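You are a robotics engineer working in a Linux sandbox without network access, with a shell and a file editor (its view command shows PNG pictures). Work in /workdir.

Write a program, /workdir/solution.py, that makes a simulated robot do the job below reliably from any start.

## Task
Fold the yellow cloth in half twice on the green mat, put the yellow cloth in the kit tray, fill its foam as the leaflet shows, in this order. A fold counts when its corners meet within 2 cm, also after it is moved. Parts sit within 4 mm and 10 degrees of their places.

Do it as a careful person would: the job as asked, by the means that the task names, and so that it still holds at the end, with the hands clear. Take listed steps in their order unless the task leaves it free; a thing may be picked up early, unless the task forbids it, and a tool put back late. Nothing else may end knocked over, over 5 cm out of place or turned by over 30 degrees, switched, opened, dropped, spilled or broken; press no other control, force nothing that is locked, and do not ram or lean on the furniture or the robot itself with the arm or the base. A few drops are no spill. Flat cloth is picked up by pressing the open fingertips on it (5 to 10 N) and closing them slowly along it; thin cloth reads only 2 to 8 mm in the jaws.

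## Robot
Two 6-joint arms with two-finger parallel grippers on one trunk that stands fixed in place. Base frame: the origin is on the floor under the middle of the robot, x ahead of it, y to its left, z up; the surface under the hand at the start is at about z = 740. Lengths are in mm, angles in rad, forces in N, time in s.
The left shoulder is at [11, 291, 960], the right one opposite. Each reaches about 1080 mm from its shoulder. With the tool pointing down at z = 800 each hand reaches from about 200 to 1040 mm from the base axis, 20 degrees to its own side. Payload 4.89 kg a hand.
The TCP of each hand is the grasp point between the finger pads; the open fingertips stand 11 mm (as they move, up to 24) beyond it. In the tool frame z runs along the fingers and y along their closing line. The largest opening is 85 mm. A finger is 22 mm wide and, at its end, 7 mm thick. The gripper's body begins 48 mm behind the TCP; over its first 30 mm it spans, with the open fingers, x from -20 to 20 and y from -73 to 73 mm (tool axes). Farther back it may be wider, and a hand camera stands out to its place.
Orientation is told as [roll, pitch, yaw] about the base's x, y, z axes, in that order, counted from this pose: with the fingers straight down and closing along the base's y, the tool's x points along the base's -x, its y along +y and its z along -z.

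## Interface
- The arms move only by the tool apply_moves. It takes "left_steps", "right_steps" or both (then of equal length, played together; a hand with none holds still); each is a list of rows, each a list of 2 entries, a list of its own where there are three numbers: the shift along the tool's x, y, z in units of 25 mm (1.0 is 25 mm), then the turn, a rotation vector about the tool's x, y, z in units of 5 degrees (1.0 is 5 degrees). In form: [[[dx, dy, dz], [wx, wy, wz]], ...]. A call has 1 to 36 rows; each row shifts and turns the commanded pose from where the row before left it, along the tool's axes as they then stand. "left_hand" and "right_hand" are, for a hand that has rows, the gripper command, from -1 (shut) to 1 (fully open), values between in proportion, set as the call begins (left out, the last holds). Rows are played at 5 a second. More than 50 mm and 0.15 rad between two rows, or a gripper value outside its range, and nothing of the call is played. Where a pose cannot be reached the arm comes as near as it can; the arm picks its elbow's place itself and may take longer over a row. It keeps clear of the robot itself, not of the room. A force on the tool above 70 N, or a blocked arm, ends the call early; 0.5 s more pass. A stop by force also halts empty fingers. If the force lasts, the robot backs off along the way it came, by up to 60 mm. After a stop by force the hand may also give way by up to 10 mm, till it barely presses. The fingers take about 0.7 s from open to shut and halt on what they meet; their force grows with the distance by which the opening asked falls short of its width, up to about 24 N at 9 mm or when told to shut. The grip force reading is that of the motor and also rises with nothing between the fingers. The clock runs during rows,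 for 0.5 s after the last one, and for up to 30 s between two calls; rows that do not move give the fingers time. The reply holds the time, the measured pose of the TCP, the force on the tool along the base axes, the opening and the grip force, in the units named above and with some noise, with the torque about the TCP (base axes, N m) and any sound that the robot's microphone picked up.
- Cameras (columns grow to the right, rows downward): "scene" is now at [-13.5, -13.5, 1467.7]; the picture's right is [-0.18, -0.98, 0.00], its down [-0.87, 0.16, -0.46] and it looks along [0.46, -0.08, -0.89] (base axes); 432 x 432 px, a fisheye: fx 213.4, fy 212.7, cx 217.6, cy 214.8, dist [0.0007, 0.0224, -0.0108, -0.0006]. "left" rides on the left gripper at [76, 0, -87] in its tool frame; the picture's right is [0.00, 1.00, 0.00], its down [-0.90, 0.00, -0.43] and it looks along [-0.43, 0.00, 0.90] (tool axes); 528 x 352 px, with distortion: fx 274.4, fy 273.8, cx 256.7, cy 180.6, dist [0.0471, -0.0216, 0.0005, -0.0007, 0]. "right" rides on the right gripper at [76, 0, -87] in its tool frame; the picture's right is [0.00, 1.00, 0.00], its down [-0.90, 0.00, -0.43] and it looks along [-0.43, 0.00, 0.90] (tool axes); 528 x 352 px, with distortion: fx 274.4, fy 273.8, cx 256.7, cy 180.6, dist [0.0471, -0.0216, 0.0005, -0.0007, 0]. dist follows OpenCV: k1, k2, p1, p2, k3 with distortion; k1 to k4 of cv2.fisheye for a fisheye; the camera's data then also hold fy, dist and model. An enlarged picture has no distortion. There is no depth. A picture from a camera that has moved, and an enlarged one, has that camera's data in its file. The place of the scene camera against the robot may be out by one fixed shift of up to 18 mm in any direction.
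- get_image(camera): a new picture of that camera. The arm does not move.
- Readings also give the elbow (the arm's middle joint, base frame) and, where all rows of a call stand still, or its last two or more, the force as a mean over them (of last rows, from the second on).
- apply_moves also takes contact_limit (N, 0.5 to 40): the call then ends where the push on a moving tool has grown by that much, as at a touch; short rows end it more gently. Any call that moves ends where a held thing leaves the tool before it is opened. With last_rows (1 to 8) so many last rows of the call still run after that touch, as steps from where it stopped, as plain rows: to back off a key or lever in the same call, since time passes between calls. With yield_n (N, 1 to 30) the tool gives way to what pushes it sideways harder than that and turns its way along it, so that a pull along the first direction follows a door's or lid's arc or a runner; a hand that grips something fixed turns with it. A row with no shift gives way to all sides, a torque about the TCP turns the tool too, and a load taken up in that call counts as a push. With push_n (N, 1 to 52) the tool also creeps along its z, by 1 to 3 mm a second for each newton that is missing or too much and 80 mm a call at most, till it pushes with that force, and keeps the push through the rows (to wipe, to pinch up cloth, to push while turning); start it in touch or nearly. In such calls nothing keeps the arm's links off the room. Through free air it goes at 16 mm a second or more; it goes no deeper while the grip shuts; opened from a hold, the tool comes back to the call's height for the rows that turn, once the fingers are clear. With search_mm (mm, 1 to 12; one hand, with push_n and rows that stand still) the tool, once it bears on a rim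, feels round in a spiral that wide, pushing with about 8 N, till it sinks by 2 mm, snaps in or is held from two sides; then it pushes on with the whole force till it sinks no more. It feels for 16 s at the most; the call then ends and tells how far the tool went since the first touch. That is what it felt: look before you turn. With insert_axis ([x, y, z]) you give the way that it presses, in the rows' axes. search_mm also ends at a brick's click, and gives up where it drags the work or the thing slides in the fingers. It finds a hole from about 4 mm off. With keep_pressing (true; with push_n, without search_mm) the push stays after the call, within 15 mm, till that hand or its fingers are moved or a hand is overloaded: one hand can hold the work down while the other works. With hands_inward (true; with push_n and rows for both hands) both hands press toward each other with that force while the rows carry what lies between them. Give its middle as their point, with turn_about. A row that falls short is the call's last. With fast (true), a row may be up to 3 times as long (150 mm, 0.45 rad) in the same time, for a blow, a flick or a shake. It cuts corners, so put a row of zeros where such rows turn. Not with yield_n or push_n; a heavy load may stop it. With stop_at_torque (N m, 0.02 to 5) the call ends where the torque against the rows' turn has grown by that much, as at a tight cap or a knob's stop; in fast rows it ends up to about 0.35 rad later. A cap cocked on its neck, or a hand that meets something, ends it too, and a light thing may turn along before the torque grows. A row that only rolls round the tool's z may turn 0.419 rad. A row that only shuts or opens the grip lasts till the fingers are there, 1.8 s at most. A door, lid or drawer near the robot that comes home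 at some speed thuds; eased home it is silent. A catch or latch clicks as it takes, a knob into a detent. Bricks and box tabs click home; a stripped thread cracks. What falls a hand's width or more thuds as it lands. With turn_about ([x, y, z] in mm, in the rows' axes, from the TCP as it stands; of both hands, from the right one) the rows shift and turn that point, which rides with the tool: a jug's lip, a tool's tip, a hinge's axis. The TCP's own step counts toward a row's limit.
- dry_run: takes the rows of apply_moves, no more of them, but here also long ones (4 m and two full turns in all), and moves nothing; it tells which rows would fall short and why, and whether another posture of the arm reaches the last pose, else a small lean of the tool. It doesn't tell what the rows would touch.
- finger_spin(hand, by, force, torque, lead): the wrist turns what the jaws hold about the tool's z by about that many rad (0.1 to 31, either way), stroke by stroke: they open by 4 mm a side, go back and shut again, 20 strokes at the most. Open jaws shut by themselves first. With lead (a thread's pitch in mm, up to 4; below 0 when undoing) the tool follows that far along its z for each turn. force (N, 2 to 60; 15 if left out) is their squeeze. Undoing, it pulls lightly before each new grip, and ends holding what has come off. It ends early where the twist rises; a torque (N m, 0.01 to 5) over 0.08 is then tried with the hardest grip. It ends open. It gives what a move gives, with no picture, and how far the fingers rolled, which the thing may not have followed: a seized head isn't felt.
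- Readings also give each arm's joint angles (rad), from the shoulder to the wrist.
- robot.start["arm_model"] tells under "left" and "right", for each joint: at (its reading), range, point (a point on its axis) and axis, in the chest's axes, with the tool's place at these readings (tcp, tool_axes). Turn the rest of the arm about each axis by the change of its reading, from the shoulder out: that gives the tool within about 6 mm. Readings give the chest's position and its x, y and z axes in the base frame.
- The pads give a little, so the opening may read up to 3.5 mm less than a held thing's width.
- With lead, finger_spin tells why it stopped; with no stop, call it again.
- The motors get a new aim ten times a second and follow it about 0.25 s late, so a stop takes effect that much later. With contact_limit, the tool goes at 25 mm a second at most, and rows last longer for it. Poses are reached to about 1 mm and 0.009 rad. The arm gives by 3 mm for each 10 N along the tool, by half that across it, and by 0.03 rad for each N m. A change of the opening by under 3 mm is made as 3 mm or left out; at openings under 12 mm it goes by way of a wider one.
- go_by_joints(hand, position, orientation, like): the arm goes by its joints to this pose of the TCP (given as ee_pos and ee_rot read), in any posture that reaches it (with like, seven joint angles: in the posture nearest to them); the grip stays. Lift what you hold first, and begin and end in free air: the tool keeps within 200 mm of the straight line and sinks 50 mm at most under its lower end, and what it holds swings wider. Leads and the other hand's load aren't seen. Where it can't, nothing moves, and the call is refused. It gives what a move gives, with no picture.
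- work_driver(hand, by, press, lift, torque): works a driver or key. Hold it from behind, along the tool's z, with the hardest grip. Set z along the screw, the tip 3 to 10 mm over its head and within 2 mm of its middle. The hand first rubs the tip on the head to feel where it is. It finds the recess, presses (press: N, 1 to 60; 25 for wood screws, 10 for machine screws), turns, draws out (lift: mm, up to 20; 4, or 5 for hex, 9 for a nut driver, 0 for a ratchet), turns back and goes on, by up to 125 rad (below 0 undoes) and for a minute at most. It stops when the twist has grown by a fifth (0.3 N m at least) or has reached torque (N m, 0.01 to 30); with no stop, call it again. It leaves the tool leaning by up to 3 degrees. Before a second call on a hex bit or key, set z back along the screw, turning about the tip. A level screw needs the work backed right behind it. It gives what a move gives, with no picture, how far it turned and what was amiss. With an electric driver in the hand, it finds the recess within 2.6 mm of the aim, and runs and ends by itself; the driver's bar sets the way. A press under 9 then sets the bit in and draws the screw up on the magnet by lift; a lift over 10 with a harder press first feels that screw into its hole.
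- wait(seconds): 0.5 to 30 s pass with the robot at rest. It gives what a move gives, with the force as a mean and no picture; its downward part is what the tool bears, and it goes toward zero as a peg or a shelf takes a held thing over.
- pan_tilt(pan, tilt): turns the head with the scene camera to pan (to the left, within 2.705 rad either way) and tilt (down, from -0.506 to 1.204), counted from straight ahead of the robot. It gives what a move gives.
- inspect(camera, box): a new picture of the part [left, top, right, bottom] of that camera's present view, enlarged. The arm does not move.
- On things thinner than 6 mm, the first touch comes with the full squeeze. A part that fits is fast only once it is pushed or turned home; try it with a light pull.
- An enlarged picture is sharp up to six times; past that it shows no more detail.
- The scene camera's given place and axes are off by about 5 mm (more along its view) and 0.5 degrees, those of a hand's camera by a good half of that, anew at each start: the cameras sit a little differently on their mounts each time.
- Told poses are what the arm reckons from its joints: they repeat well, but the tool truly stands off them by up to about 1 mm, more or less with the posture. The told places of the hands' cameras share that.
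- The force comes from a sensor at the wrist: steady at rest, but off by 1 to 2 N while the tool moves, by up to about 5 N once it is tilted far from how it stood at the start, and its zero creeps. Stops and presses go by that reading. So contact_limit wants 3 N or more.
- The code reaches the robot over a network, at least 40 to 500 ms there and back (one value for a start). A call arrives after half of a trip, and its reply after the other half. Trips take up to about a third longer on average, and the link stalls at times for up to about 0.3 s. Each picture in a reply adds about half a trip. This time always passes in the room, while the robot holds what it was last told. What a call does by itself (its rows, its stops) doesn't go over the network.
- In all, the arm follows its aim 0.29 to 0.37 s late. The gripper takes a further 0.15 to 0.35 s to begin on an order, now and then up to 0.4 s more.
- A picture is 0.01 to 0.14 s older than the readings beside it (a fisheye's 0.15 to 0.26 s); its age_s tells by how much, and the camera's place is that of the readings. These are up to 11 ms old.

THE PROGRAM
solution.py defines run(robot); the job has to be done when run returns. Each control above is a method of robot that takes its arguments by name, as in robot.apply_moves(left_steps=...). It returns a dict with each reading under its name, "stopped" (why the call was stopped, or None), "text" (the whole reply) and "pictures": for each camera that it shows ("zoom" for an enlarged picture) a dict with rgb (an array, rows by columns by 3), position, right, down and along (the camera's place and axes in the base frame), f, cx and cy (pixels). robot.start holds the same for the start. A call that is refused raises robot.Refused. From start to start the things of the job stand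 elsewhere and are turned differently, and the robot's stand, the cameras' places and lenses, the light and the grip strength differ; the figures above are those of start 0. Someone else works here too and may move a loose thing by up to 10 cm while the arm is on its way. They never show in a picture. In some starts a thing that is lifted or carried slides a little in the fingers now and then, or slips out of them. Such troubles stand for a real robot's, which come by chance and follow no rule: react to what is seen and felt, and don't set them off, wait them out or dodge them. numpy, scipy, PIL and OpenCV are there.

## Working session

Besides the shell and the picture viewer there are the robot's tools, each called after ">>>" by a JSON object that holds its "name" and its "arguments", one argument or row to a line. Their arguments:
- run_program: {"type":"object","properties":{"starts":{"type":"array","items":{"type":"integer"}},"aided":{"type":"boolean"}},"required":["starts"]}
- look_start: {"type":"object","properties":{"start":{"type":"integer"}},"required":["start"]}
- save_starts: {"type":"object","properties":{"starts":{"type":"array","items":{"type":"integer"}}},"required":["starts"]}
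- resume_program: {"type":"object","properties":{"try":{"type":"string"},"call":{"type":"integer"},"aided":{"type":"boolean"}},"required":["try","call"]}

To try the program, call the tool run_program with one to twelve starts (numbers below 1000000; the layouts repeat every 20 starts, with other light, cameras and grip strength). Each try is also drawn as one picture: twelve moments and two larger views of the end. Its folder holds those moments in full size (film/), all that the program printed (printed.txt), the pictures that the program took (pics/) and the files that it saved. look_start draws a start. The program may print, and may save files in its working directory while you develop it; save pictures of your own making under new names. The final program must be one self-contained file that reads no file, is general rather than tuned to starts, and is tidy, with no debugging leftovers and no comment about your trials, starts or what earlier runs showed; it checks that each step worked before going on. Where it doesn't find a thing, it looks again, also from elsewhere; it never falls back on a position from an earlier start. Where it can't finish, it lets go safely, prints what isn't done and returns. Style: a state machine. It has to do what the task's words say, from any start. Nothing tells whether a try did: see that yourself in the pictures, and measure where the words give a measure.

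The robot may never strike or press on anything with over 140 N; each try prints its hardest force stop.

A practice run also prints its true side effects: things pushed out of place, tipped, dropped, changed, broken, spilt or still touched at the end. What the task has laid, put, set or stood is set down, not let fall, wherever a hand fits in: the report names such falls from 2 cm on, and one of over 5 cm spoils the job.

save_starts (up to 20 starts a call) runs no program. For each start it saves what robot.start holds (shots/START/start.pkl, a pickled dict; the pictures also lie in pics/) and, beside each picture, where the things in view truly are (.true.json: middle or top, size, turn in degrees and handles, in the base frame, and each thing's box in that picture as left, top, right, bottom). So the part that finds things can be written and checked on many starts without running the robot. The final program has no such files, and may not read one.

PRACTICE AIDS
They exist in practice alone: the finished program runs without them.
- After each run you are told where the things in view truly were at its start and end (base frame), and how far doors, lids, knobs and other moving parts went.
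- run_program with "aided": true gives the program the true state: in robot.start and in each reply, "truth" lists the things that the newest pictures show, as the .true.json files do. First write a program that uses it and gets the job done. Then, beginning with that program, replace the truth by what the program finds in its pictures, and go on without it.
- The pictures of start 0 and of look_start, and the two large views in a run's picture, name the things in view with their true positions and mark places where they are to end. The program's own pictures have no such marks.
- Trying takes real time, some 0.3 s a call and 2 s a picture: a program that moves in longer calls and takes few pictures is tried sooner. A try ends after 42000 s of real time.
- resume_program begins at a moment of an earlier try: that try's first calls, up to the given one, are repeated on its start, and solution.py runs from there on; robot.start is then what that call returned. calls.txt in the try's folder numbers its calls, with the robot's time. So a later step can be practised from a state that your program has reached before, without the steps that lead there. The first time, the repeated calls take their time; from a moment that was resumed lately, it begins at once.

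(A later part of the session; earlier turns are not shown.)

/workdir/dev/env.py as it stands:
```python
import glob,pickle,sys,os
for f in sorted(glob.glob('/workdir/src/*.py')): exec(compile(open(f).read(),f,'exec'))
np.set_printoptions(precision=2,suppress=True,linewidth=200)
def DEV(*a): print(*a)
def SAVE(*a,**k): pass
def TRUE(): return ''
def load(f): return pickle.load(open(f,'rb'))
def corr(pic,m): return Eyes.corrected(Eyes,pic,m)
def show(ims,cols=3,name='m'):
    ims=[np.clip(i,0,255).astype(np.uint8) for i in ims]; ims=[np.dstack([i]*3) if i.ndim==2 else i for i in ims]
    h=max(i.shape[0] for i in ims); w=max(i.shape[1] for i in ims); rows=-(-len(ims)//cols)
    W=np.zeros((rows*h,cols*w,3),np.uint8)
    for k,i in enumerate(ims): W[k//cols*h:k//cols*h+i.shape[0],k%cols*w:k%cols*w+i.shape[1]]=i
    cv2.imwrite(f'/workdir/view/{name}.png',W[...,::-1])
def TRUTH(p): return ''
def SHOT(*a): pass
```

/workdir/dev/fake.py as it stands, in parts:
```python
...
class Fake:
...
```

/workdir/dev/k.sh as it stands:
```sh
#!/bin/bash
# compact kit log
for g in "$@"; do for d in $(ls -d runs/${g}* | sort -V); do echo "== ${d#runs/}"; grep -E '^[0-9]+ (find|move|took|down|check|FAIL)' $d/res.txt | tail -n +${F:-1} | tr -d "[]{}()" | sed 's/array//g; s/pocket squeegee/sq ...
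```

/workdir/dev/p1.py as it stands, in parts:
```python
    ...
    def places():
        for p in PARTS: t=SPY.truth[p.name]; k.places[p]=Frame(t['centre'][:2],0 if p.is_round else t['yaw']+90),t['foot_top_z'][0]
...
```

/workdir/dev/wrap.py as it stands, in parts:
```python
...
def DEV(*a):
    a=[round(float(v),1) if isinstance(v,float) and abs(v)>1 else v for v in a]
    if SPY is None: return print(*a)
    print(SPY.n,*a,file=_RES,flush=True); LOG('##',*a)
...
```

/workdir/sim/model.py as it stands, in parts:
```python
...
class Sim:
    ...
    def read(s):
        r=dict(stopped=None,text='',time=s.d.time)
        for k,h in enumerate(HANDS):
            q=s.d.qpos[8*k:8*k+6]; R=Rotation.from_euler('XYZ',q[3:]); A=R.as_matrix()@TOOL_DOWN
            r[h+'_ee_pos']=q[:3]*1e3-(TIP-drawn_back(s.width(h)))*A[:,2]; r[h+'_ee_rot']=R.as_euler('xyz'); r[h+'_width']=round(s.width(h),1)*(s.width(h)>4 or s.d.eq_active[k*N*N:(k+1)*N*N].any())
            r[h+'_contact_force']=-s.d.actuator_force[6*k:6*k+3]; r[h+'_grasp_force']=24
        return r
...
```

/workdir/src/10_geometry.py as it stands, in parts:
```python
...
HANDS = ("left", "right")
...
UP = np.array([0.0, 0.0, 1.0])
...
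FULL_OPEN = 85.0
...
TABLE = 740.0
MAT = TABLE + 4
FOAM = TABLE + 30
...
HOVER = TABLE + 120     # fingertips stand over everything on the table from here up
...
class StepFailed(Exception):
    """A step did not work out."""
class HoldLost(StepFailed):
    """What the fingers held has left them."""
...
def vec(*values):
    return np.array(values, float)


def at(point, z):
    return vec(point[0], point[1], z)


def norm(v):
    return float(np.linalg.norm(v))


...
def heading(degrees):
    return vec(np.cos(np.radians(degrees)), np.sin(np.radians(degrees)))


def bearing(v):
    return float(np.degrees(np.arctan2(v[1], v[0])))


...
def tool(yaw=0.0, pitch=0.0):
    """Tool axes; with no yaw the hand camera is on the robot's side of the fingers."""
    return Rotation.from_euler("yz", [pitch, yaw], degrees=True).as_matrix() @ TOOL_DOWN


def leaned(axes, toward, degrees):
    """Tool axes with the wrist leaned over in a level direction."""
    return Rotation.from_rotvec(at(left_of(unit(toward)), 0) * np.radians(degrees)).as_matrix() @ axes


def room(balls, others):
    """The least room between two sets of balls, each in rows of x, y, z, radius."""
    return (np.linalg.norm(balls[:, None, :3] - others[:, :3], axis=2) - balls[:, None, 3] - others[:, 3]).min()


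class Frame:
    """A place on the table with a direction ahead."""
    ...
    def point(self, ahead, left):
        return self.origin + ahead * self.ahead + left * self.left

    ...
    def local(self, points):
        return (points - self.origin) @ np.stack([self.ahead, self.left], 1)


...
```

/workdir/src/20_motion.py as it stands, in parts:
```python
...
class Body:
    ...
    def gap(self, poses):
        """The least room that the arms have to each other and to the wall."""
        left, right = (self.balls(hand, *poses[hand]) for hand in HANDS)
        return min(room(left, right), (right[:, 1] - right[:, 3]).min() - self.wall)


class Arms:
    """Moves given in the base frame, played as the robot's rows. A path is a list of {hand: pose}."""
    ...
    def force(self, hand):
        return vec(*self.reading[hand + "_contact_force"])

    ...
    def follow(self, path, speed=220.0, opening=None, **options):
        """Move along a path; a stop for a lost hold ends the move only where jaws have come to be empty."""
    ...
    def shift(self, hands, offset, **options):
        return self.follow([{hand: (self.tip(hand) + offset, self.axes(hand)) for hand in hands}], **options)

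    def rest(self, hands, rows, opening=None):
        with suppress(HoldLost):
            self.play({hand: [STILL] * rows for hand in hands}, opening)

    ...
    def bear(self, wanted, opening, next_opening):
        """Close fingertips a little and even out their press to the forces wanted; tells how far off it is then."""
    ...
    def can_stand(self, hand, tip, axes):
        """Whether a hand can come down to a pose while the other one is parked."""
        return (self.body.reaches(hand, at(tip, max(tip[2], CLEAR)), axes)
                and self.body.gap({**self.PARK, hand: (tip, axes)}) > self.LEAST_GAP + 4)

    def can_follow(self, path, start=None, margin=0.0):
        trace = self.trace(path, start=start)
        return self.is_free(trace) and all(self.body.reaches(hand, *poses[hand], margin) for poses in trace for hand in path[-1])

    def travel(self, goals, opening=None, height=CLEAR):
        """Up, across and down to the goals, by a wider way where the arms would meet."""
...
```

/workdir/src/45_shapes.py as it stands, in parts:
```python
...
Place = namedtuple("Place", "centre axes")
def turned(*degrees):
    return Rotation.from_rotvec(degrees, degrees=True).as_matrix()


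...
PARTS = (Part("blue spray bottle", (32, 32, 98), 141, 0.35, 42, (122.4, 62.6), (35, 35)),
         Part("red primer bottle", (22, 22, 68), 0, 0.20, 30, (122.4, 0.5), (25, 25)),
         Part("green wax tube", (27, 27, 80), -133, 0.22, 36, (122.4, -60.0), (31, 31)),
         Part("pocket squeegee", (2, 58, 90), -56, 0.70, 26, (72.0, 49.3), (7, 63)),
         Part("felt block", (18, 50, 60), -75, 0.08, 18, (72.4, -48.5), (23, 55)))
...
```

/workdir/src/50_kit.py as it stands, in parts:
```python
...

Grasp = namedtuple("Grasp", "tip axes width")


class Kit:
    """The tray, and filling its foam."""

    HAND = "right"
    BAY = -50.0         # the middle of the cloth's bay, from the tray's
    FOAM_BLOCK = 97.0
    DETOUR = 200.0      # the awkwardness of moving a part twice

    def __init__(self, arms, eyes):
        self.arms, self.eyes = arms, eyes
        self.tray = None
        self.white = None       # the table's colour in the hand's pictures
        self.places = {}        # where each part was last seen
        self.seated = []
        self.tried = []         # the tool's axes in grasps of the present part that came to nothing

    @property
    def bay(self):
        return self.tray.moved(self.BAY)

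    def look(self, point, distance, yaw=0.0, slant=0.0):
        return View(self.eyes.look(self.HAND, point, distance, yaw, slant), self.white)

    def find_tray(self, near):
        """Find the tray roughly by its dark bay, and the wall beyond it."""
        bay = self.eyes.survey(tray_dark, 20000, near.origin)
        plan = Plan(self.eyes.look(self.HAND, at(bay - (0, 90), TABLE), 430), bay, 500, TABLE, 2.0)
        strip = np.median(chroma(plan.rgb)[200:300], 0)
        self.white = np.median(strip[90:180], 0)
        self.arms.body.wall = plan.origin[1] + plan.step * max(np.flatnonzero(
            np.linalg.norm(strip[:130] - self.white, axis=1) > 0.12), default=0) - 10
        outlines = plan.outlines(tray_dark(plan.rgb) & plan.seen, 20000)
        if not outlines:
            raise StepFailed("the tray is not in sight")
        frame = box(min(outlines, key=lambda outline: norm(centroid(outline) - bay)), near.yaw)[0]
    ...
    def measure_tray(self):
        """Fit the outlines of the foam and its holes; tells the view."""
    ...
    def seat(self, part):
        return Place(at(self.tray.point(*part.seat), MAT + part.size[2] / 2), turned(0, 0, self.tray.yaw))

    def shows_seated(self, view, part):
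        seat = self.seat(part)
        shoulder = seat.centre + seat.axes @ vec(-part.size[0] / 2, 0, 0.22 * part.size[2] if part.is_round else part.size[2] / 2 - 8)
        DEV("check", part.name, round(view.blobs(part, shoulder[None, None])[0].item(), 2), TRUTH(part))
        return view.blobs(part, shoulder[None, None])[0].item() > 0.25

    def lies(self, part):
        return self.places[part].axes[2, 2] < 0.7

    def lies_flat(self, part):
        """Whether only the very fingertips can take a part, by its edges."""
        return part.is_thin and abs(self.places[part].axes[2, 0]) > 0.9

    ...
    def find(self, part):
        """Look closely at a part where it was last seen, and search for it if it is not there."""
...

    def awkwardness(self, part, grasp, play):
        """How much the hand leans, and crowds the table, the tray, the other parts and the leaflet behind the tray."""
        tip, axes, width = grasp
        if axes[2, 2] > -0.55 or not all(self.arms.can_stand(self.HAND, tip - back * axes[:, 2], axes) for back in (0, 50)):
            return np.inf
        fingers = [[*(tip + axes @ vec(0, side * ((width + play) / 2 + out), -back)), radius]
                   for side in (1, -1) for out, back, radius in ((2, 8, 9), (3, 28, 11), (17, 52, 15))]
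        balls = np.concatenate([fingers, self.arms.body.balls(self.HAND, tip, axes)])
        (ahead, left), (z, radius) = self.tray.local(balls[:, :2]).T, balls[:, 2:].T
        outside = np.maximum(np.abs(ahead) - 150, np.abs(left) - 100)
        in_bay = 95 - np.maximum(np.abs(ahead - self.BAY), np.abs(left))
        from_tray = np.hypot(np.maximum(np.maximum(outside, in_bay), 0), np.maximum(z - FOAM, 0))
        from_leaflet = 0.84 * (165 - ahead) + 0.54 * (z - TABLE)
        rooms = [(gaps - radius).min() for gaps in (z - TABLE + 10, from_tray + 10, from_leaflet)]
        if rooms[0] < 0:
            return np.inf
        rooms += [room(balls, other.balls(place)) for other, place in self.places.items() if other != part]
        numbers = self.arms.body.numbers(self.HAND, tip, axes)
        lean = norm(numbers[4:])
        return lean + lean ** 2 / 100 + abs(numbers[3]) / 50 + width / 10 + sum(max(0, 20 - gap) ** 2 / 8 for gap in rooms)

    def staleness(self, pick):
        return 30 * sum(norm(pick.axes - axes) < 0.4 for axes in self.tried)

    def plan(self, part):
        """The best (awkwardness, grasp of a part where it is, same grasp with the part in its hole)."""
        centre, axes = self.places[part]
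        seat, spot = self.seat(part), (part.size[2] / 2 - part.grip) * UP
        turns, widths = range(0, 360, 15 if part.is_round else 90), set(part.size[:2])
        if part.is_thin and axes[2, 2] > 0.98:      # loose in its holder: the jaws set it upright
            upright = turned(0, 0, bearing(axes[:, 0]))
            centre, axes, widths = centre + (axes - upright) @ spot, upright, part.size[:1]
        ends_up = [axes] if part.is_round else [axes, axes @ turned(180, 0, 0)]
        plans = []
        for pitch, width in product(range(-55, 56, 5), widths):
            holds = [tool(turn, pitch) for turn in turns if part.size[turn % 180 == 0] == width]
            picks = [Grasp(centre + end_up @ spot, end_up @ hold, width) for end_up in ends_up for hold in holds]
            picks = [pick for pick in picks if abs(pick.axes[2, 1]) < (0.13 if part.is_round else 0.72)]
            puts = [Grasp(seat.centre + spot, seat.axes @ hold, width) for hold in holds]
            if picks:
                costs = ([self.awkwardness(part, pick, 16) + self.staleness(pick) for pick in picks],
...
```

```bash
cd /workdir && F=3 N=22 dev/k.sh 156
```

```text
== 156_start1
48 took 2.4 0.8 -0.4 -0.1 2.1 0. 0.6 T560 -345 789 -90 0
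54 FAIL dropped
66 find sq 0.51 562.1 -345.1 757.9 -0.02 1.0 0.03 T731 -394 741 162 90
87 find sq 1.1 732.1 -394.5 739.9 0.31 0.95 0.01 T731 -394 741 162 90
87 move 732 -395 739 -108 3 9 730 50 744 20 -9 -3. 58
94 took 58.1 0.1 0.6 -1.8 -1.6 0.1 4.6 T732 -395 741 161 90
97 down 0 0 -0.6 0.3 -0.7
108 find sq 1.2 728.8 50. 745.1 0.94 0.34 -0.0 T729 50 745 -70 90
108 move 711 44 745 20 -37 -14 752 -140 808 180 -50 -0. 58
115 took 58.1 -0.7 -0.7 3.2 1.8 1.3 2.4 T729 50 745 -70 90
119 FAIL stopped in row 16 right hand: the held thing left the tool; 
131 find sq 1.1 741.1 -6.1 745.3 0.34 0.94 0.01 T741 -6 745 -20 90
131 move 735 -24 745 -110 -11 -34 752 -140 808 0 -55 -0. 58
138 took 57.5 -0.1 -0.8 2.3 4.2 -1.2 3.1 T741 -6 745 -20 90
141 down 0 0 1. 0.2 26.3
143 down 2.5 0 2. 0.5 26.1
145 down -2.5 0 -2.6 -0.7 26. 
147 down 0 2 0.4 1.7 25.9
149 down 0 -2 0. -1.4 26. 
151 down 5 0 5.3 -0.3 25.8
153 down -5 0 -5.4 -0.3 25.6
155 down 0 5 0.4 5.4 25.9
== 156_start3
48 took 2.4 0.4 0.3 0.3 2.6 0.2 0.1 T559 -345 789 -91 1
54 FAIL dropped
66 find sq 0.97 580.8 -439.8 741.6 -0.03 -1.0 -0.02 T581 -439 741 178 90
66 move 581 -421 742 89 3 49 752 -141 808 -0 -40 0. 58
73 took 0.0 1.4 2.1 7.5 -1.2 -0.6 11.4 T559 -445 741 -171 90
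75 FAIL the sq is not in the fingers
87 find sq 1.1 558.1 -445.5 740.3 0.16 -0.99 -0.01 T558 -445 741 -171 90
87 move 555 -427 741 100 -4 34 752 -141 808 -0 -55 0. 58
92 FAIL something is in the way to the sq
104 find sq 1.1 558.2 -445.5 740.1 -0.16 0.99 0.01 T558 -445 741 -171 90
104 move 555 -427 740 101 -7 54 752 -141 808 -0 -35 0. 58
111 took 0.0 -0.3 0.7 10.1 -2.6 0.1 7.9 T536 -457 741 -161 90
113 FAIL the sq is not in the fingers
125 find sq 1.1 529.3 -457.4 740.2 -0.33 0.94 0.02 T530 -457 741 -161 90
125 move 529 -457 740 -71 -5 14 730 50 744 20 -14 -5. 58
132 took 58.1 0.1 0.3 -1.1 -0.9 -0.7 3.3 T529 -457 741 -161 90
137 FAIL the sq is not in the fingers
== 156_start5
48 took 2.6 0.8 -0.2 0.1 2.3 0.1 -0.1 T510 -345 789 -89 1
54 FAIL dropped
66 find sq 1.1 594.5 -323.7 758.3 0.84 0.5 0.19 T595 -324 758 124 79
66 move 610 -314 762 42 44 13 701 -141 808 0 -35 -0. 58
73 took 57.9 -0.6 0.2 -6. -0.1 0.2 0.1 T594 -325 759 124 79
76 down 0 0 0.3 -0.2 1.5
81 check sq 0.77 T702 -140 789 91 1
== 156_start6
48 took 2.3 0.6 0.1 -0.6 -0.9 -0.6 0.4 T610 -445 789 -90 0
54 FAIL dropped
66 find sq 0.8 547.1 -377.5 739.1 -0.16 0.99 -0.04 T548 -378 741 9 90
66 move 544 -359 738 99 -6 36 802 -240 808 -0 -55 0. 58
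71 FAIL something is in the way to the sq
83 find sq 1.1 548. -378.3 740.3 -0.16 0.99 0.0 T548 -378 741 9 90
83 move 545 -360 740 101 -7 54 804 -241 808 0 -35 -0. 58
90 took 0.0 0.5 1.3 13.2 -0.1 -0.6 8.4 T529 -379 741 2 90
92 FAIL the sq is not in the fingers
104 find sq 1.1 529.3 -378.9 740.3 -0.05 1.0 0.0 T529 -379 741 2 90
104 move 528 -360 740 93 0 35 781 -246 808 2 -55 -2. 58
109 FAIL something is in the way to the sq
121 find sq 1.1 529.3 -379. 740.4 -0.04 1.0 -0.0 T529 -379 741 2 90
121 move 528 -360 740 94 -1 55 781 -246 808 3 -35 -2. 58
126 FAIL something is in the way to the sq
== 156_start7
48 took 2.3 0.7 -0.4 -0.5 1.3 0. 0. T609 -395 789 -90 1
54 FAIL dropped
66 find sq 0.53 611.2 -399.3 756.8 0.02 1.0 -0.09 T791 -559 741 160 90
87 find sq 1.2 790.9 -558.5 740.4 0.33 0.94 0.02 T791 -559 741 160 90
87 move 797 -541 741 72 13 31 801 -190 808 0 -55 -0. 58
94 took 0.0 2. 0.4 6.4 0.7 -1.1 8.5 T770 -556 741 169 90
96 FAIL the sq is not in the fingers
108 find sq 1.2 770. -556.3 740.1 0.18 0.98 0.02 T770 -557 741 169 90
108 move 773 -538 740 80 8 33 801 -190 808 0 -55 -0. 58
115 took 0.0 0.6 0.2 7.4 0.5 -1.2 0.9 T747 -558 741 178 90
117 FAIL the sq is not in the fingers
129 find sq 1.1 751.5 -558.5 740.1 -0.03 -1.0 -0.02 T752 -559 741 178 90
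129 move 752 -539 740 89 3 34 801 -190 808 0 -55 -0. 58
136 took 0.0 0.9 0.6 6.9 1. -0.6 8.8 T729 -563 741 -173 90
138 FAIL the sq is not in the fingers
150 find sq 1.1 730.3 -563.3 740.3 -0.13 0.99 0.02 T731 -564 741 -173 90
150 move 730 -563 740 -83 -3 25 778 1 744 20 -23 -9. 58
157 took 58.0 0. 0.3 0.5 0.6 -0.7 0.9 T731 -564 741 -173 90
160 down 0 0 -0.7 -0. -0.6
171 find sq 1.2 776.9 0.1 744.9 -0.94 -0.35 0.01 T778 0 745 -70 90
171 FAIL the hand cannot get at the sq
== 156_start8
48 took 2.5 -0.2 0.2 0.3 2.3 -0.3 0.7 T559 -395 789 -90 1
54 FAIL dropped
66 find sq 1.1 520.1 -389.9 754.1 0.86 -0.44 0.24 T520 -390 755 -115 104
66 move 504 -382 750 151 -47 16 752 -190 808 -0 -55 0. 58
69 FAIL a pose is out of reach
70 FAIL a pose is out of reach
71 FAIL a pose is out of reach
72 FAIL a pose is out of reach
73 FAILED a pose is out of reach
```

```bash
cd /workdir; grep -v '^     C' runs/156_start8/log.txt | awk '/^67 /{f=1} f' | cut -c1-330 | head -24; grep -h '^[0-9]* move' runs/153*/res.txt runs/152*/res.txt | tr -d '[](),' | sed 's/array//g' | awk '{l=sqrt($7*$7+$8*$8); m=sqrt($13*$13+$14*$14); printf "%d/%d ", l, m}'
```

```text
67 t=132.2 r=116 move>take>travel  {right_steps: 16, right_hand: 0.58}
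     r [456.2, -365.5, 823.5] [-11.4  48.3 146.2] F[0.3, -1.7, 0.7] w67.3 g0.1
     right hand out of reach, approached as far as the arm can: row 15 (row 15: the arm would meet the robot's body; short by 14.0 mm and 0.0 rad)
68 t=133.7 r=116 put_in>move>let_go  {right_steps: 1, right_hand: 0.8}
     r [456.2, -365.6, 823.2] [-11.5  48.3 146.1] F[0.7, -1.7, 0.9] w76.0 g0.1
69 t=134.7 r=117 put_in>move>let_go  {right_steps: 5}
     r [452.8, -364.7, 826.3] [-11.5  48.3 146.2] F[1.4, -2.0, 0.8] w76.0 g0.0
     right hand out of reach, approached as far as the arm can: row 1 (row 1: the arm would meet the robot's body; short by 3.0 mm and 0.0 rad)
## FAIL a pose is out of reach
70 t=136.4 r=118 look>aim>travel  {left_steps: 27, right_steps: 27, left_hand: 1.0, right_hand: 1.0}
     l [520.3, 390.1, 993.7] [  0.1  -0.2 -40. ] F[0.6, -0.5, 0.7] w85.2 g0.1
     r [452.9, -364.6, 828.5] [-11.5  48.3 146.1] F[0.7, -2.4, 0.8] w85.2 g0.1
     right hand out of reach, approached as far as the arm can: row 1 (row 1: the arm would meet the robot's body; short by 15.0 mm and 0.0 rad)
## FAIL a pose is out of reach
71 t=137.4 r=119 look>aim>travel  {left_steps: 27, right_steps: 27, left_hand: 1.0, right_hand: 1.0}
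     l [520.3, 390.1, 993.7] [  0.1  -0.2 -40. ] F[0.5, -0.3, 1.0] w85.2 g0.0
     r [452.9, -364.6, 828.5] [-11.5  48.3 146.1] F[1.0, -2.3, 0.8] w85.2 g0.0
     right hand out of reach, approached as far as the arm can: row 1 (row 1: the arm would meet the robot's body; short by 17.0 mm and 0.0 rad)
## FAIL a pose is out of reach
72 t=138.5 r=119 look>aim>travel  {left_steps: 27, right_steps: 27, left_hand: 1.0, right_hand: 1.0}
     l [520.3, 390.1, 993.7] [  0.1  -0.2 -40. ] F[0.7, -0.4, 0.6] w85.2 g0.1
     r [452.9, -364.6, 828.5] [-11.5  48.3 146.1] F[0.7, -2.1, 0.9] w85.2 g0.0
     right hand out of reach, approached as far as the arm can: row 1 (row 1: the arm would meet the robot's body; short by 17.0 mm and 0.0 rad)
## FAIL a pose is out of reach
5/5 14/14 1/0 5/0 4/0 0/0 0/0 5/5 9/10 3/0 0/0 1/0 5/5 0/0 4/0 0/0 5/5 1/0 0/0 4/0 14/15 4/5 0/0 14/15 1/0 1/0 10/10 0/0 9/10 5/0 0/0 0/0 0/0 1/0 5/0 20/20 9/10 0/0 0/0 1/0 0/0 0/0 0/0 1/0 1/0 5/0 5/5 9/10 41/44 0/0 0/0 5/0 1/0 0/0 0/0 15/14 5/0 0/0 0/0 0/0 0/0 1/0 16/15 0/0 1/0 1/0 1/0 10/10 10/10 10/10 10/10 10/10 10/10 10/10 10/10 10/10 10/10 10/10 10/10 10/10 0/0 1/0 1/0 5/0 10/10 10/10 10/10 10/10 10/10 10/10 10/10 10/10 10/10 10/10 10/10 10/10 1/0 1/0 1/0 4/0 20/20 0/0 0/0 0/0 4/0 0/0 0/0 1/0 5/5 2/0 1/0 9/10 1/0 0/0 4/0 0/0 
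```

```bash
cd /workdir && cp src/50_kit.py keep/kit_156.py && python3 - <<'E'
p='src/50_kit.py'; s=open(p).read()
s=s.replace('Grasp = namedtuple("Grasp", "tip axes width")','Grasp = namedtuple("Grasp", "hand tip axes width")')
s=s.replace('''    HAND = "right"
''','').replace('''    DETOUR = 200.0      # the awkwardness of moving a part twice
''','').replace("self.eyes.look(self.HAND,",'self.eyes.look("right",')
a=s.index('    def awkwardness')
s=s[:a]+'''    def awkwardness(self, part, grasp, play):
        """How much the hand leans, and crowds the table, the tray, the other parts and the leaflet behind the tray."""
        hand, tip, axes, width = grasp
        if axes[2, 2] > -0.78 or not all(self.arms.can_stand(hand, tip - back * axes[:, 2], axes) for back in (0, 50)):
            return np.inf
        fingers = [[*(tip + axes @ vec(0, side * ((width + play) / 2 + out), -back)), radius]
                   for side in (1, -1) for out, back, radius in ((2, 8, 9), (3, 28, 11), (17, 52, 15))]
        balls = np.concatenate([fingers, self.arms.body.balls(hand, tip, axes)])
        (ahead, left), (z, radius) = self.tray.local(balls[:, :2]).T, balls[:, 2:].T
        outside = np.maximum(np.abs(ahead) - 150, np.abs(left) - 100)
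        in_bay = 95 - np.maximum(np.abs(ahead - self.BAY), np.abs(left))
        from_tray = np.hypot(np.maximum(np.maximum(outside, in_bay), 0), np.maximum(z - FOAM, 0))
        from_leaflet = 0.84 * (165 - ahead) + 0.54 * (z - TABLE)
        rooms = [(gaps - radius).min() for gaps in (z - TABLE + 10, from_tray + 10, from_leaflet)]
        rooms += [room(balls, other.balls(place)) for other, place in self.places.items() if other != part]
        numbers = self.arms.body.numbers(hand, tip, axes)
        lean = norm(numbers[4:])
        return lean + lean ** 2 / 100 + abs(numbers[3]) / 50 + width / 10 + sum(max(0, 20 - gap) ** 2 / 8 for gap in rooms)

    def best_pick(self, part, width, pitch, along):
        """The least awkward grasp of a part where it is, so far along from its middle, with its awkwardness."""
        centre, axes = self.places[part]
        if part.is_thin and axes[2, 2] > 0.98:      # loose in its holder: the jaws set it upright
            upright = turned(0, 0, bearing(axes[:, 0]))
            centre, axes = centre + along * (axes - upright)[:, 2], upright
        ends_up = [axes] if part.is_round else [axes, axes @ turned(180, 0, 0)]
        picks = [Grasp("right", centre + along * end_up[:, 2], end_up @ hold, width) for end_up in ends_up for hold in part.holds(width, pitch)]
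        return cheapest((self.awkwardness(part, pick, 16) + 30 * sum(norm(pick.axes - tried) < 0.4 for tried in self.tried), pick)
                        for pick in picks if abs(pick.axes[2, 1]) < 0.13 or not part.is_round)

    def best_put(self, part, hand, width, holds):
        """The same for the part in its hole."""
        centre, axes = self.seat(part)
        puts = [Grasp(hand, centre + part.neck * UP, axes @ hold, width) for hold in holds]
        return cheapest((self.awkwardness(part, put, 8), put) for put in puts)

    def plan_standing(self, part):
        """The grasp of a standing part, and the same grasp with the part in its hole."""
        plans = []
        for pitch, width in product(range(-35, 36, 5), set(part.size[:1 if part.is_thin else 2])):
            costs, grasps = zip(self.best_pick(part, width, pitch, part.neck), self.best_put(part, "right", width, part.holds(width, pitch)))
            plans.append((sum(costs), grasps))
        return cheapest(plans, f"the hand cannot get at the {part.name}")[1]

    def feel_toward(self, hand, tip):
        """Move the fingertips toward a point, till they touch."""
        self.arms.follow([{hand: (tip, self.arms.axes(hand))}], speed=25, contact_limit=4)

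    def take(self, part, grasp):
        """Shut the fingers on a part; tells how far they came to stand off the grasp, in the tool's axes."""
        hand, tip, axes, width = grasp
        opening = width + (9 if self.lies(part) else 16)
        self.tried.append(axes)
        self.arms.travel({hand: (tip - (part.grip + 15) * axes[:, 2], axes)}, opening, HOVER)
        light_touch = {hand: self.arms.force(hand)[2] + 3}
        self.feel_toward(hand, tip - (9 if self.lies_flat(part) else 4 * self.lies(part)) * UP)
        if norm(self.arms.tip(hand) - tip) > 11:
            raise StepFailed(f"something is in the way to the {part.name}")
        if self.lies_flat(part):
            for next_opening in (opening, opening, width):
                self.arms.bear(light_touch, opening, next_opening)
        self.arms.rest([hand], 1, 0)
        DEV("took", self.arms.width(hand), self.arms.tip(hand) - tip, self.arms.force(hand), TRUTH(part))
        self.check_hold(part, grasp)
        return axes.T @ (self.arms.tip(hand) - tip) * (1, 0, 1)

    def check_hold(self, part, grasp):
        if not max(grasp.width - 4, self.arms.EMPTY) < self.arms.width(grasp.hand) < grasp.width + 4:
            raise HoldLost(f"the {part.name} is not in the fingers")

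    def way(self, part, pick, put):
        """A path over the other parts from a grasp to above another one, which keeps from over the cloth."""
        height = HOVER + (20 if self.lies(part) and pick.hand == "right" else part.size[2] - part.grip)
        ahead, left = self.tray.local(pick.tip[:2])
        side = 150 if left > 100 else -150
        corners = [self.tray.point(x, side) for x in (ahead, 50)] if ahead < 50 else []
        points = [at(point, height) for point in (pick.tip, *corners, put.tip, put.tip)]
        for turn_after in range(len(points) - 1):
            poses = [(point, put.axes if index > turn_after else pick.axes) for index, point in enumerate(points)]
            path = [{pick.hand: pose} for pose in (*poses, (put.tip + 50 * UP, put.axes))]
            if self.arms.can_follow(path, {**self.arms.PARK, pick.hand: (pick.tip, pick.axes)}):
                return path
        raise StepFailed(f"the arm has no room to carry the {part.name}")

    def carry(self, part, pick, put):
        path = self.way(part, pick, put)
        self.arms.shift([pick.hand], 30 * UP, speed=60)
        self.arms.follow(path)
        self.check_hold(part, pick)

    def insert(self, grasp):
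        """Lower the held part into its hole, feeling round if it comes down on the rim; tells whether it went in."""
        hand, tip, axes, _ = grasp
        under_rim = tip[2] + FOAM - MAT - 5
        for x, y in ((0, 0), (2.5, 0), (-2.5, 0), (0, 2), (0, -2), (5, 0), (-5, 0), (0, 5), (0, -5), (7.5, 0), (-7.5, 0)):
            goal = tip + x * np.cross(axes[:, 1], UP) + y * axes[:, 1]
            if x or y:
                self.arms.follow([{hand: (at(point, self.arms.tip(hand)[2] + 5), axes)} for point in (self.arms.tip(hand), goal)], speed=30)
            self.feel_toward(hand, goal - 3 * UP)
            DEV("down", x, y, self.arms.tip(hand) - tip)
            if self.arms.tip(hand)[2] < under_rim:
                return True
            under_rim = max(under_rim, self.arms.tip(hand)[2] - 15)
        return False

    def let_go(self, hand):
        self.arms.rest([hand], 1, np.clip(self.arms.width(hand) + 9, 13, FULL_OPEN))
        tip, axes = self.arms.tip(hand) - 50 * self.arms.axes(hand)[:, 2], self.arms.axes(hand)
        self.arms.follow([{hand: (point, axes)} for point in (tip, at(tip, max(tip[2], HOVER)))], speed=120)

    def move_standing(self, part):
        """Take a standing part to its hole; one that does not go in is put back."""
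        pick, put = self.plan_standing(part)
        DEV("move", [self.arms.body.numbers(*g[:3]).round() for g in (pick, put)], pick.width)
        self.way(part, pick, put)
        try:
            off = self.take(part, pick)
            pick, put = (grasp._replace(tip=grasp.tip + grasp.axes @ off) for grasp in (pick, put))
            self.carry(part, pick, put)
            if not self.insert(put):
                self.carry(part, put, pick)
                self.insert(pick)
        finally:
            self.let_go("right")

    def move_lying(self, part):
        """The right hand lifts a fallen part and offers its top to the left, which puts it in its hole."""
        along, thickness = part.neck - 19, part.size[0]
        picks = ((self.best_pick(part, width, -pitch, along), pitch) for pitch, width in product(range(60, 111, 5), set(part.size[:2])))
        pick, pitch = cheapest(((cost + abs(pitch - 90) * (1 + 9 * self.lies_flat(part)), (pick, pitch)) for (cost, pick), pitch in picks),
                               f"the hand cannot get at the {part.name}")[1]
        offer = pick._replace(tip=at(self.tray.point(0, 290), HOVER), axes=tool(90, -pitch / 2))
        holds = part.holds(thickness, 0)
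        receiving = leaned(tool(0 if pick.width > thickness or part.is_round else 90), heading(90), pitch / 2)
        put = cheapest([self.best_put(part, "left", thickness, holds)], "the hand cannot get at the foam")[1]
        DEV("move lying", [self.arms.body.numbers(*g[:3]).round() for g in (pick, put)], pick.width, pitch)
        try:
            off = self.take(part, pick)
            self.carry(part, pick, offer._replace(axes=tool(90)))
            self.arms.follow([{"right": (offer.tip + offer.axes @ off, offer.axes)}])
            taken = Grasp("left", offer.tip - 19 * receiving[:, 2], receiving, thickness)
            self.arms.travel({"left": (taken.tip - (part.grip + 20) * receiving[:, 2], receiving)}, thickness + 24, HOVER)
            self.feel_toward("left", taken.tip)
            self.arms.rest(["left"], 1, 0)
            DEV("took left", self.arms.width("left"), self.arms.tip("left") - taken.tip, self.arms.force("left"), TRUTH(part))
            self.check_hold(part, taken)
        finally:
            self.let_go("right")
        try:
            self.arms.travel({"right": self.arms.PARK["right"]})
            self.carry(part, taken, put)
            if not self.insert(put):
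                aside = put._replace(tip=at(offer.tip, put.tip[2]))
                self.carry(part, put, aside)
                self.insert(aside)
        finally:
            self.let_go("left")

    def put_in(self, part):
        self.measure_tray()
        self.find(part)
        (self.move_lying if self.lies(part) else self.move_standing)(part)
        if not self.shows_seated(self.measure_tray(), part):
            raise StepFailed(f"the {part.name} is not in its hole")
        self.places[part] = self.seat(part)
        self.seated.append(part)
        self.tried.clear()


'''
open(p,'w').write(s)
p='src/45_shapes.py'; s=open(p).read()
s=s.replace('''    @property
    def pieces(self):''','''    @property
    def neck(self):
        """How far above its middle the fingertips take it."""
        return self.size[2] / 2 - self.grip

    def holds(self, width, pitch):
        """The tool's axes, in the part's own, for grasps across a width."""
        return [tool(turn, pitch) for turn in range(0, 360, 15 if self.is_round else 90) if self.size[turn % 180 == 0] == width]

    @property
    def pieces(self):''')
open(p,'w').write(s)
E
sed -n 1,14p src/10_geometry.py; sed -n 32,127p src/10_geometry.py
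```

```text
"""Fold the yellow cloth twice, lay it in the kit tray and fill the tray's foam.

Lengths are in mm and angles in degrees. A pose is (tip, axes): the point between
the shut fingertips and the tool's axes, both in the base frame.
"""
from collections import Counter, namedtuple
from contextlib import suppress
from itertools import product

import cv2
import numpy as np
from scipy.optimize import least_squares
from scipy.spatial.transform import Rotation



class StepFailed(Exception):
    """A step did not work out."""


class HoldLost(StepFailed):
    """What the fingers held has left them."""


# ---------------------------------------------------------------- geometry

def vec(*values):
    return np.array(values, float)


def at(point, z):
    return vec(point[0], point[1], z)


def norm(v):
    return float(np.linalg.norm(v))


def unit(v):
    return np.asarray(v, float) / max(norm(v), 1e-9)


def heading(degrees):
    return vec(np.cos(np.radians(degrees)), np.sin(np.radians(degrees)))


def bearing(v):
    return float(np.degrees(np.arctan2(v[1], v[0])))


def left_of(v):
    return vec(-v[1], v[0])


def wrap(angle, period=360.0):
    return (angle + period / 2) % period - period / 2


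def tool(yaw=0.0, pitch=0.0):
    """Tool axes; with no yaw the hand camera is on the robot's side of the fingers."""
    return Rotation.from_euler("yz", [pitch, yaw], degrees=True).as_matrix() @ TOOL_DOWN


def leaned(axes, toward, degrees):
    """Tool axes with the wrist leaned over in a level direction."""
    return Rotation.from_rotvec(at(left_of(unit(toward)), 0) * np.radians(degrees)).as_matrix() @ axes


def room(balls, others):
    """The least room between two sets of balls, each in rows of x, y, z, radius."""
    return (np.linalg.norm(balls[:, None, :3] - others[:, :3], axis=2) - balls[:, None, 3] - others[:, 3]).min()


class Frame:
    """A place on the table with a direction ahead."""

    def __init__(self, origin, yaw):
        self.origin, self.yaw = np.asarray(origin, float), yaw
        self.ahead, self.left = heading(yaw), heading(yaw + 90)

    def point(self, ahead, left):
        return self.origin + ahead * self.ahead + left * self.left

    def moved(self, ahead, left=0.0, turn=0.0):
        return Frame(self.point(ahead, left), self.yaw + turn)

    def local(self, points):
        return (points - self.origin) @ np.stack([self.ahead, self.left], 1)


def area(outline):
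    return cv2.contourArea(outline.astype(np.float32))


def centroid(outline):
    moments = cv2.moments(outline.astype(np.float32))
    return vec(moments["m10"], moments["m01"]) / moments["m00"]


def extreme(outline, direction):
    return outline[np.argmax(outline @ direction)]


def box(outline, yaw=0.0):
    """The smallest rectangle round an outline: its frame, turned nearest to yaw, and its size."""
    centre, _, angle = cv2.minAreaRect(outline.astype(np.float32))
    frame = Frame(centre, yaw + wrap(angle - yaw, 90))
    return frame, np.ptp(frame.local(outline), axis=0)
```

```bash
cd /workdir && python3 - <<'E'
p='src/50_kit.py'; s=open(p).read()
s=s.replace('''

class Kit:''','''

def cheapest(options):
    """The best of some (cost, choice)."""
    return min(options, key=lambda option: option[0], default=(np.inf, None))


def choose(options, part):
    cost, choice = cheapest(options)
    if cost == np.inf:
        raise StepFailed(f"the hand has no room for the {part.name}")
    return choice


class Kit:''')
s=s.replace('''    FOAM_BLOCK = 97.0
''','''    FOAM_BLOCK = 97.0
    HANDS_APART = 19.0  # along a part that both hands hold
''')
s=s.replace('''    def best_put(self, part, hand, width, holds):''','''    def best_put(self, part, width, pitch, hand="right"):''').replace("axes @ hold, width) for hold in holds]","axes @ hold, width) for hold in part.holds(width, pitch)]")
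s=s.replace('''self.best_put(part, "right", width, part.holds(width, pitch)))''','''self.best_put(part, width, pitch))''')
s=s.replace('''        return cheapest(plans, f"the hand cannot get at the {part.name}")[1]
''','''        return choose(plans, part)

    def plan_lying(self, part):
        """A grasp across a fallen part that leaves its top free, and the angle between the two."""
        plans = []
        for angle, width in product(range(60, 111, 5), set(part.size[:2])):
            cost, pick = self.best_pick(part, width, -angle, part.neck - self.HANDS_APART)
            plans.append((cost + abs(angle - 90) * (5 if self.lies_flat(part) else 0.5), (pick, angle)))
        return choose(plans, part)
''')
s=s.replace("tip - (9 if self.lies_flat(part) else 4 * self.lies(part)) * UP)","tip + 8 * self.lies(part) * axes[:, 2])")
s=s.replace('''(20 if self.lies(part) and pick.hand == "right" else''','''(15 if self.lies(part) else''')
a=s.index('    def move_standing'); b=s.index('    def put_in')
s=s[:a]+'''    def deliver(self, part, pick, put):
        """Take the held part to its hole; one that does not go in is put back."""
        self.carry(part, pick, put)
        if not self.insert(put):
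            self.carry(part, put, pick)
            self.insert(pick)

    def move_standing(self, part):
        pick, put = self.plan_standing(part)
        DEV("move", [self.arms.body.numbers(*g[:3]).round() for g in (pick, put)], pick.width)
        self.way(part, pick, put)
        try:
            off = self.take(part, pick)
            self.deliver(part, *(grasp._replace(tip=grasp.tip + grasp.axes @ off) for grasp in (pick, put)))
        finally:
            self.let_go("right")

    def turn_up(self, part, spot):
        """The right hand lifts a fallen part and, over a spot, offers its top to the left hand."""
        pick, angle = self.plan_lying(part)
        laid = pick._replace(tip=at(spot, MAT), axes=tool(90, 90 - angle))
        giving = tool(90, -angle / 2)
        taking = leaned(tool(90 * (pick.width < part.size[1])), heading(90), angle / 2)
        DEV("move lying", self.arms.body.numbers(*pick[:3]).round(), pick.width, angle)
        try:
            off = self.take(part, pick)
            self.carry(part, pick, laid)
            self.arms.follow([{"right": (at(spot, HOVER) + giving @ off, giving)}])
            self.places[part] = Place(at(spot, MAT), np.eye(3))
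            try:
                self.take(part, Grasp("left", at(spot, HOVER) - self.HANDS_APART * taking[:, 2], taking, part.size[0]))
            except StepFailed:
                self.let_go("left")
                self.arms.travel({**self.arms.PARK, "right": (laid.tip + 50 * UP, laid.axes)})
                self.feel_toward("right", laid.tip)
                raise
        finally:
            self.let_go("right")

    def move_lying(self, part):
        put = choose([self.best_put(part, part.size[0], 0, "left")], part)
        on_mat = put._replace(tip=at(self.tray.point(60, 290), put.tip[2]))
        self.turn_up(part, on_mat.tip)
        try:
            self.arms.travel({"right": self.arms.PARK["right"]})
            self.deliver(part, on_mat, put)
        finally:
            self.let_go("left")

'''+s[b:]
open(p,'w').write(s)
E
cat dev/fake.py | head -40; grep -n "def aim" -A22 src/30_eyes.py
```

```text
# kinematic stand-in for offline checks
class Fake:
    class Refused(Exception): pass
    def __init__(s,n=0):
        s.start=load(f'/workdir/shots/{n}/start.pkl'); s.r={k:v for k,v in s.start.items()}; s.r['stopped']=None; s.r['text']=''; s.body=Body(s.start); s.worst=1e9
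    def apply_moves(s,**kw):
        r=dict(s.r); P={h:(np.array(r[h+'_ee_pos'],float),Rotation.from_euler('xyz',r[h+'_ee_rot']).as_matrix()@TOOL_DOWN) for h in HANDS}
        n=max(len(kw.get(h+'_steps',[])) for h in HANDS); bad=set()
        for i in range(n):
            for h in HANDS:
                if h+'_steps' in kw:
                    d,w=map(np.array,kw[h+'_steps'][i]); assert norm(d)*25<=50 and np.radians(norm(w)*5)<=0.15,(d,w)
                    p,A=P[h]; P[h]=(p+A@d*25,A@Rotation.from_rotvec(w*5,degrees=True).as_matrix())
                    if not s.body.reaches(h,P[h][0]+TIP*P[h][1][:,2],P[h][1],0): bad.add(h); where=P[h][0]
        if bad:
            import traceback; print('   REACH',bad,where,[f.name+':'+str(f.lineno) for f in traceback.extract_stack()[-5:-2]])
        for h in HANDS:
            r[h+'_ee_pos']=P[h][0]; r[h+'_ee_rot']=Rotation.from_matrix(P[h][1]@TOOL_DOWN).as_euler('xyz')
            if h+'_hand' in kw: r[h+'_width']=max(3,(kw[h+'_hand']+1)/2*85)
            z=(P[h][0]+TIP*P[h][1][:,2])[2]+drawn_back(r[h+'_width']); r[h+'_contact_force']=[0,0,max(0,MAT+2.5-z)*3.3]
        s.r=r; return r
108:    def aim(self, hand, point, distance, yaw=0.0, slant=0.0):
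109-        """Aim a camera at a point from as near that slant as the hand gets, with the other hand away."""
110-        for lean, toward in product(range(0, 50, 5), ((self.arms.body.base[hand] - point)[:2], heading(90))):
111-            axes = leaned(tool(yaw, 15 - slant), toward, lean)
112-            tip = point - axes @ (self.CAMERA + distance * self.SIGHT)
113-            tip[2] = max(tip[2], HOVER)
114-            if self.arms.can_stand(hand, tip, axes):
115-                break
116-        self.arms.travel({**self.arms.PARK, hand: (tip, axes)}, FULL_OPEN)
117-        self.arms.rest([hand], 1)
118-
119-    def look(self, hand, point, distance, yaw=0.0, slant=0.0):
120-        self.aim(hand, point, distance, yaw, slant)
121-        return dict(self.picture(hand), fingers=self.FINGERS)
122-
123-    def close_up(self, hand, point):
124-        """An enlarged picture round a point."""
125-        middle, half = project(self.picture(hand), point), vec(63, 42)
126-        reply = self.robot.inspect(camera=hand, box=np.concatenate([middle - half, middle + half]).astype(int).tolist())
127-        return self.corrected(reply["pictures"]["zoom"], self.mount[hand])
128-
129-    def survey(self, colour, least_area, near=(700, 0)):
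130-        """The middle of the nearest patch of a colour on the table, found with the head camera."""
```

```bash
cd /workdir && cat > dev/t_turn.py <<'E'
exec(open('dev/env.py').read()); exec(open('dev/fake.py').read())
def DEV(*a): pass
Kit.check_hold=lambda *a:None
rnd=np.random.default_rng(0)
for tx,ty in product((630,680,730),(-190,-290)):
  for part in (PARTS[0],PARTS[2],PARTS[3],PARTS[4]):
    f=Fake(0); a=Arms(f); a.travel(a.PARK); k=Kit(a,None); k.tray=Frame((tx,ty),0); a.body.wall=ty-412
    low=[1e9,1e9]; tr=a.trace; fo=a.follow
    def follow(path,*aa,**kw):
        for p in tr(path):
            low[1]=min(low[1],a.body.gap(p))
            for h in HANDS: b=a.body.balls(h,*p[h]); b=b[b[:,3]>50]; low[0]=min(low[0],(b[:,2]-b[:,3]).min())
        return fo(path,*aa,**kw)
    a.follow=follow; out=''
    for i in range(4):
        side=part.is_thin and i==0
        k.places[part]=Place(at(k.tray.point(rnd.uniform(-200,120),rnd.uniform(-300,-150)),TABLE+part.size[int(side)]/2),turned(0,0,rnd.uniform(0,360))@(turned(90,0,0) if side else turned(0,90,0)))
        try: k.move_lying(part); out+='.'
        except StepFailed as e: out+=f' {e} {k.places[part].centre} {bearing(k.places[part].axes[:,2]):.0f}'
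        a.travel(a.PARK)
    print(tx,ty,part.name[:5],np.round(low),out)
E
python3 dev/t_turn.py
```

```text
630 -190 blue  [882.  33.]  the hand has no room for the blue spray bottle [ 633.83 -449.53  756.  ] 15...
630 -190 green [1104.  103.]  the hand has no room for the green wax tube [ 704.37 -484.96  753.5 ] -97 the hand has no room for the green wax tube [ 486.21 -360.52  753.5 ] -165 the hand has no room for the green wax tube [ 525.91 -426.6   753.5 ] 10 the hand has no room for the green wax tube [ 469.77 -389.41  753.5 ] -127
630 -190 pocke [864.  15.] ....
630 -190 felt  [1104.  103.]  the hand has no room for the felt block [ 585.47 -356.58  749.  ] -24 the hand has no room for the felt block [ 544.49 -404.27  749.  ] 116 the hand has no room for the felt block [ 620.18 -439.31  749.  ] 141 the hand has no room for the felt block [ 714.89 -455.93  749.  ] -136
630 -290 blue  [1104.  203.]  the hand has no room for the blue spray bottle [ 456.88 -465.1   756.  ] -77 the hand has no room for the blue spray bottle [ 506.6  -458.53  756.  ] 21 the hand has no room for the blue spray bottle [ 537.56 -567.46  756.  ] 162 the hand has no room for the blue spray bottle [ 684.82 -555.4   756.  ] 19
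630 -290 green [1104.  203.]  the hand has no room for the green wax tube [ 559.46 -560.22  753.5 ] 33 the hand has no room for the green wax tube [ 615.71 -545.2   753.5 ] -118 the hand has no room for the green wax tube [ 493.84 -448.68  753.5 ] 131 the hand has no room for the green wax tube [ 463.76 -495.63  753.5 ] -26
630 -290 pocke [1104.  203.]  the hand has no room for the pocket squeegee [ 570.92 -446.81  769.  ] 90 the hand has no room for the pocket squeegee [ 566.07 -496.97  741.  ] -2 the hand has no room for the pocket squeegee [ 733.66 -520.99  741.  ] -87 the hand has no room for the pocket squeegee [ 589.18 -510.6   741.  ] -77
630 -290 felt  [1104.  203.]  the hand has no room for the felt block [ 562.69 -479.83  749.  ] -104 the hand has no room for the felt block [ 728.26 -572.76  749.  ] -98 the hand has no room for the felt block [ 726.78 -444.81  749.  ] 5 the hand has no room for the felt block [ 706.36 -442.82  749.  ] -15
680 -190 blue  [1104.  103.]  the hand has no room for the blue spray bottle [ 527.6  -344.11  756.  ] -40 the hand has no room for the blue spray bottle [ 743.16 -418.    756.  ] 84 the hand has no room for the blue spray bottle [ 736.6  -351.47  756.  ] 96 the hand has no room for the blue spray bottle [ 652.46 -423.59  756.  ] -25
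680 -190 green [1104.  103.]  the hand has no room for the green wax tube [ 492.96 -380.2   753.5 ] -139 the hand has no room for the green wax tube [ 489.08 -382.12  753.5 ] 6 the hand has no room for the green wax tube [ 722.54 -413.09  753.5 ] -26 the hand has no room for the green wax tube [ 501.15 -363.8   753.5 ] 24
680 -190 pocke [1104.  103.]  the hand has no room for the pocket squeegee [ 590.18 -425.46  769.  ] -102 the hand has no room for the pocket squeegee [ 659.91 -451.17  741.  ] 87 the hand has no room for the pocket squeegee [ 764.2  -456.12  741.  ] 45 the hand has no room for the pocket squeegee [ 572.27 -402.08  741.  ] -161
680 -190 felt  [1104.  103.]  the hand has no room for the felt block [ 739.11 -405.93  749.  ] 104 the hand has no room for the felt block [ 612.13 -367.28  749.  ] -134 the hand has no room for the felt block [ 786.9  -434.59  749.  ] -161 the hand has no room for the felt block [ 670.06 -362.76  749.  ] 52
680 -290 blue  [1104.  203.]  the hand has no room for the blue spray bottle [ 610.08 -453.51  756.  ] 16 the hand has no room for the blue spray bottle [ 743.27 -527.69  756.  ] -61 the hand has no room for the blue spray bottle [ 483.19 -535.24  756.  ] 28 the hand has no room for the blue spray bottle [ 688.84 -548.92  756.  ] -107
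680 -290 green [1104.  203.]  the hand has no room for the green wax tube [ 782.02 -570.98  753.5 ] -49 the hand has no room for the green wax tube [ 499.03 -532.88  753.5 ] 155 the hand has no room for the green wax tube [ 636.43 -443.53  753.5 ] -81 the hand has no room for the green wax tube [ 578.83 -549.52  753.5 ] -49
680 -290 pocke [1104.  203.]  the hand has no room for the pocket squeegee [ 762.02 -513.39  769.  ] 34 the hand has no room for the pocket squeegee [ 798.37 -542.61  741.  ] 66 the hand has no room for the pocket squeegee [ 761.63 -468.15  741.  ] -120 the hand has no room for the pocket squeegee [ 786.69 -451.14  741.  ] -91
680 -290 felt  [1104.  203.]  the hand has no room for the felt block [ 755.42 -552.93  749.  ] 51 the hand has no room for the felt block [ 694.42 -482.81  749.  ] 60 the hand has no room for the felt block [ 606.58 -453.46  749.  ] -158 the hand has no room for the felt block [ 665.07 -560.88  749.  ] -171
730 -190 blue  [1104.  103.]  the hand has no room for the blue spray bottle [ 697.5  -476.66  756.  ] -7 the hand has no room for the blue spray bottle [ 712.85 -489.04  756.  ] -82 the hand has no room for the blue spray bottle [ 843.05 -401.52  756.  ] 115 the hand has no room for the blue spray bottle [ 590.   -389.12  756.  ] 70
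730 -190 green [1104.  103.]  the hand has no room for the green wax tube [ 714.86 -399.66  753.5 ] -14 the hand has no room for the green wax tube [ 553.12 -415.    753.5 ] -92 the hand has no room for the green wax tube [ 586.71 -431.79  753.5 ] 23 the hand has no room for the green wax tube [ 762.28 -476.83  753.5 ] 142
730 -190 pocke [1104.  103.]  the hand has no room for the pocket squeegee [ 809.53 -419.15  769.  ] -121 the hand has no room for the pocket squeegee [ 775.09 -352.7   741.  ] 46 the hand has no room for the pocket squeegee [ 553.54 -479.45  741.  ] -47 the hand has no room for the pocket squeegee [ 732.9  -415.51  741.  ] 59
730 -190 felt  [1104.  103.]  the hand has no room for the felt block [ 745.59 -442.3   749.  ] -104 the hand has no room for the felt block [ 677.31 -413.88  749.  ] -76 the hand has no room for the felt block [ 559.68 -403.19  749.  ] 71 the hand has no room for the felt block [ 788.6  -416.67  749.  ] -4
730 -290 blue  [1104.  203.]  the hand has no room for the blue spray bottle [ 588.54 -445.55  756.  ] -72 the hand has no room for the blue spray bottle [ 684.   -467.97  756.  ] -143 the hand has no room for the blue spray bottle [ 739.64 -452.95  756.  ] 23 the hand has no room for the blue spray bottle [ 797.2  -532.73  756.  ] 117
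730 -290 green [1104.  203.]  the hand has no room for the green wax tube [ 848.09 -472.82  753.5 ] 175 the hand has no room for the green wax tube [ 665.24 -458.37  753.5 ] 31 the hand has no room for the green wax tube [ 756.69 -471.63  753.5 ] -72 the hand has no room for the green wax tube [ 633.13 -470.5   753.5 ] 81
730 -290 pocke [1104.  203.]  the hand has no room for the pocket squeegee [ 645.94 -527.38  769.  ] 105 the hand has no room for the pocket squeegee [ 566.04 -528.96  741.  ] 0 the hand has no room for the pocket squeegee [ 768.2  -462.22  741.  ] 50 the hand has no room for the pocket squeegee [ 755.21 -466.83  741.  ] -7
730 -290 felt  [1104.  203.]  the hand has no room for the felt block [ 800.01 -526.38  749.  ] -7 the hand has no room for the felt block [ 841.68 -514.45  749.  ] -89 the hand has no room for the felt block [ 822.43 -518.58  749.  ] -49 the hand has no room for the felt block [ 754.5  -545.91  749.  ] -84
```

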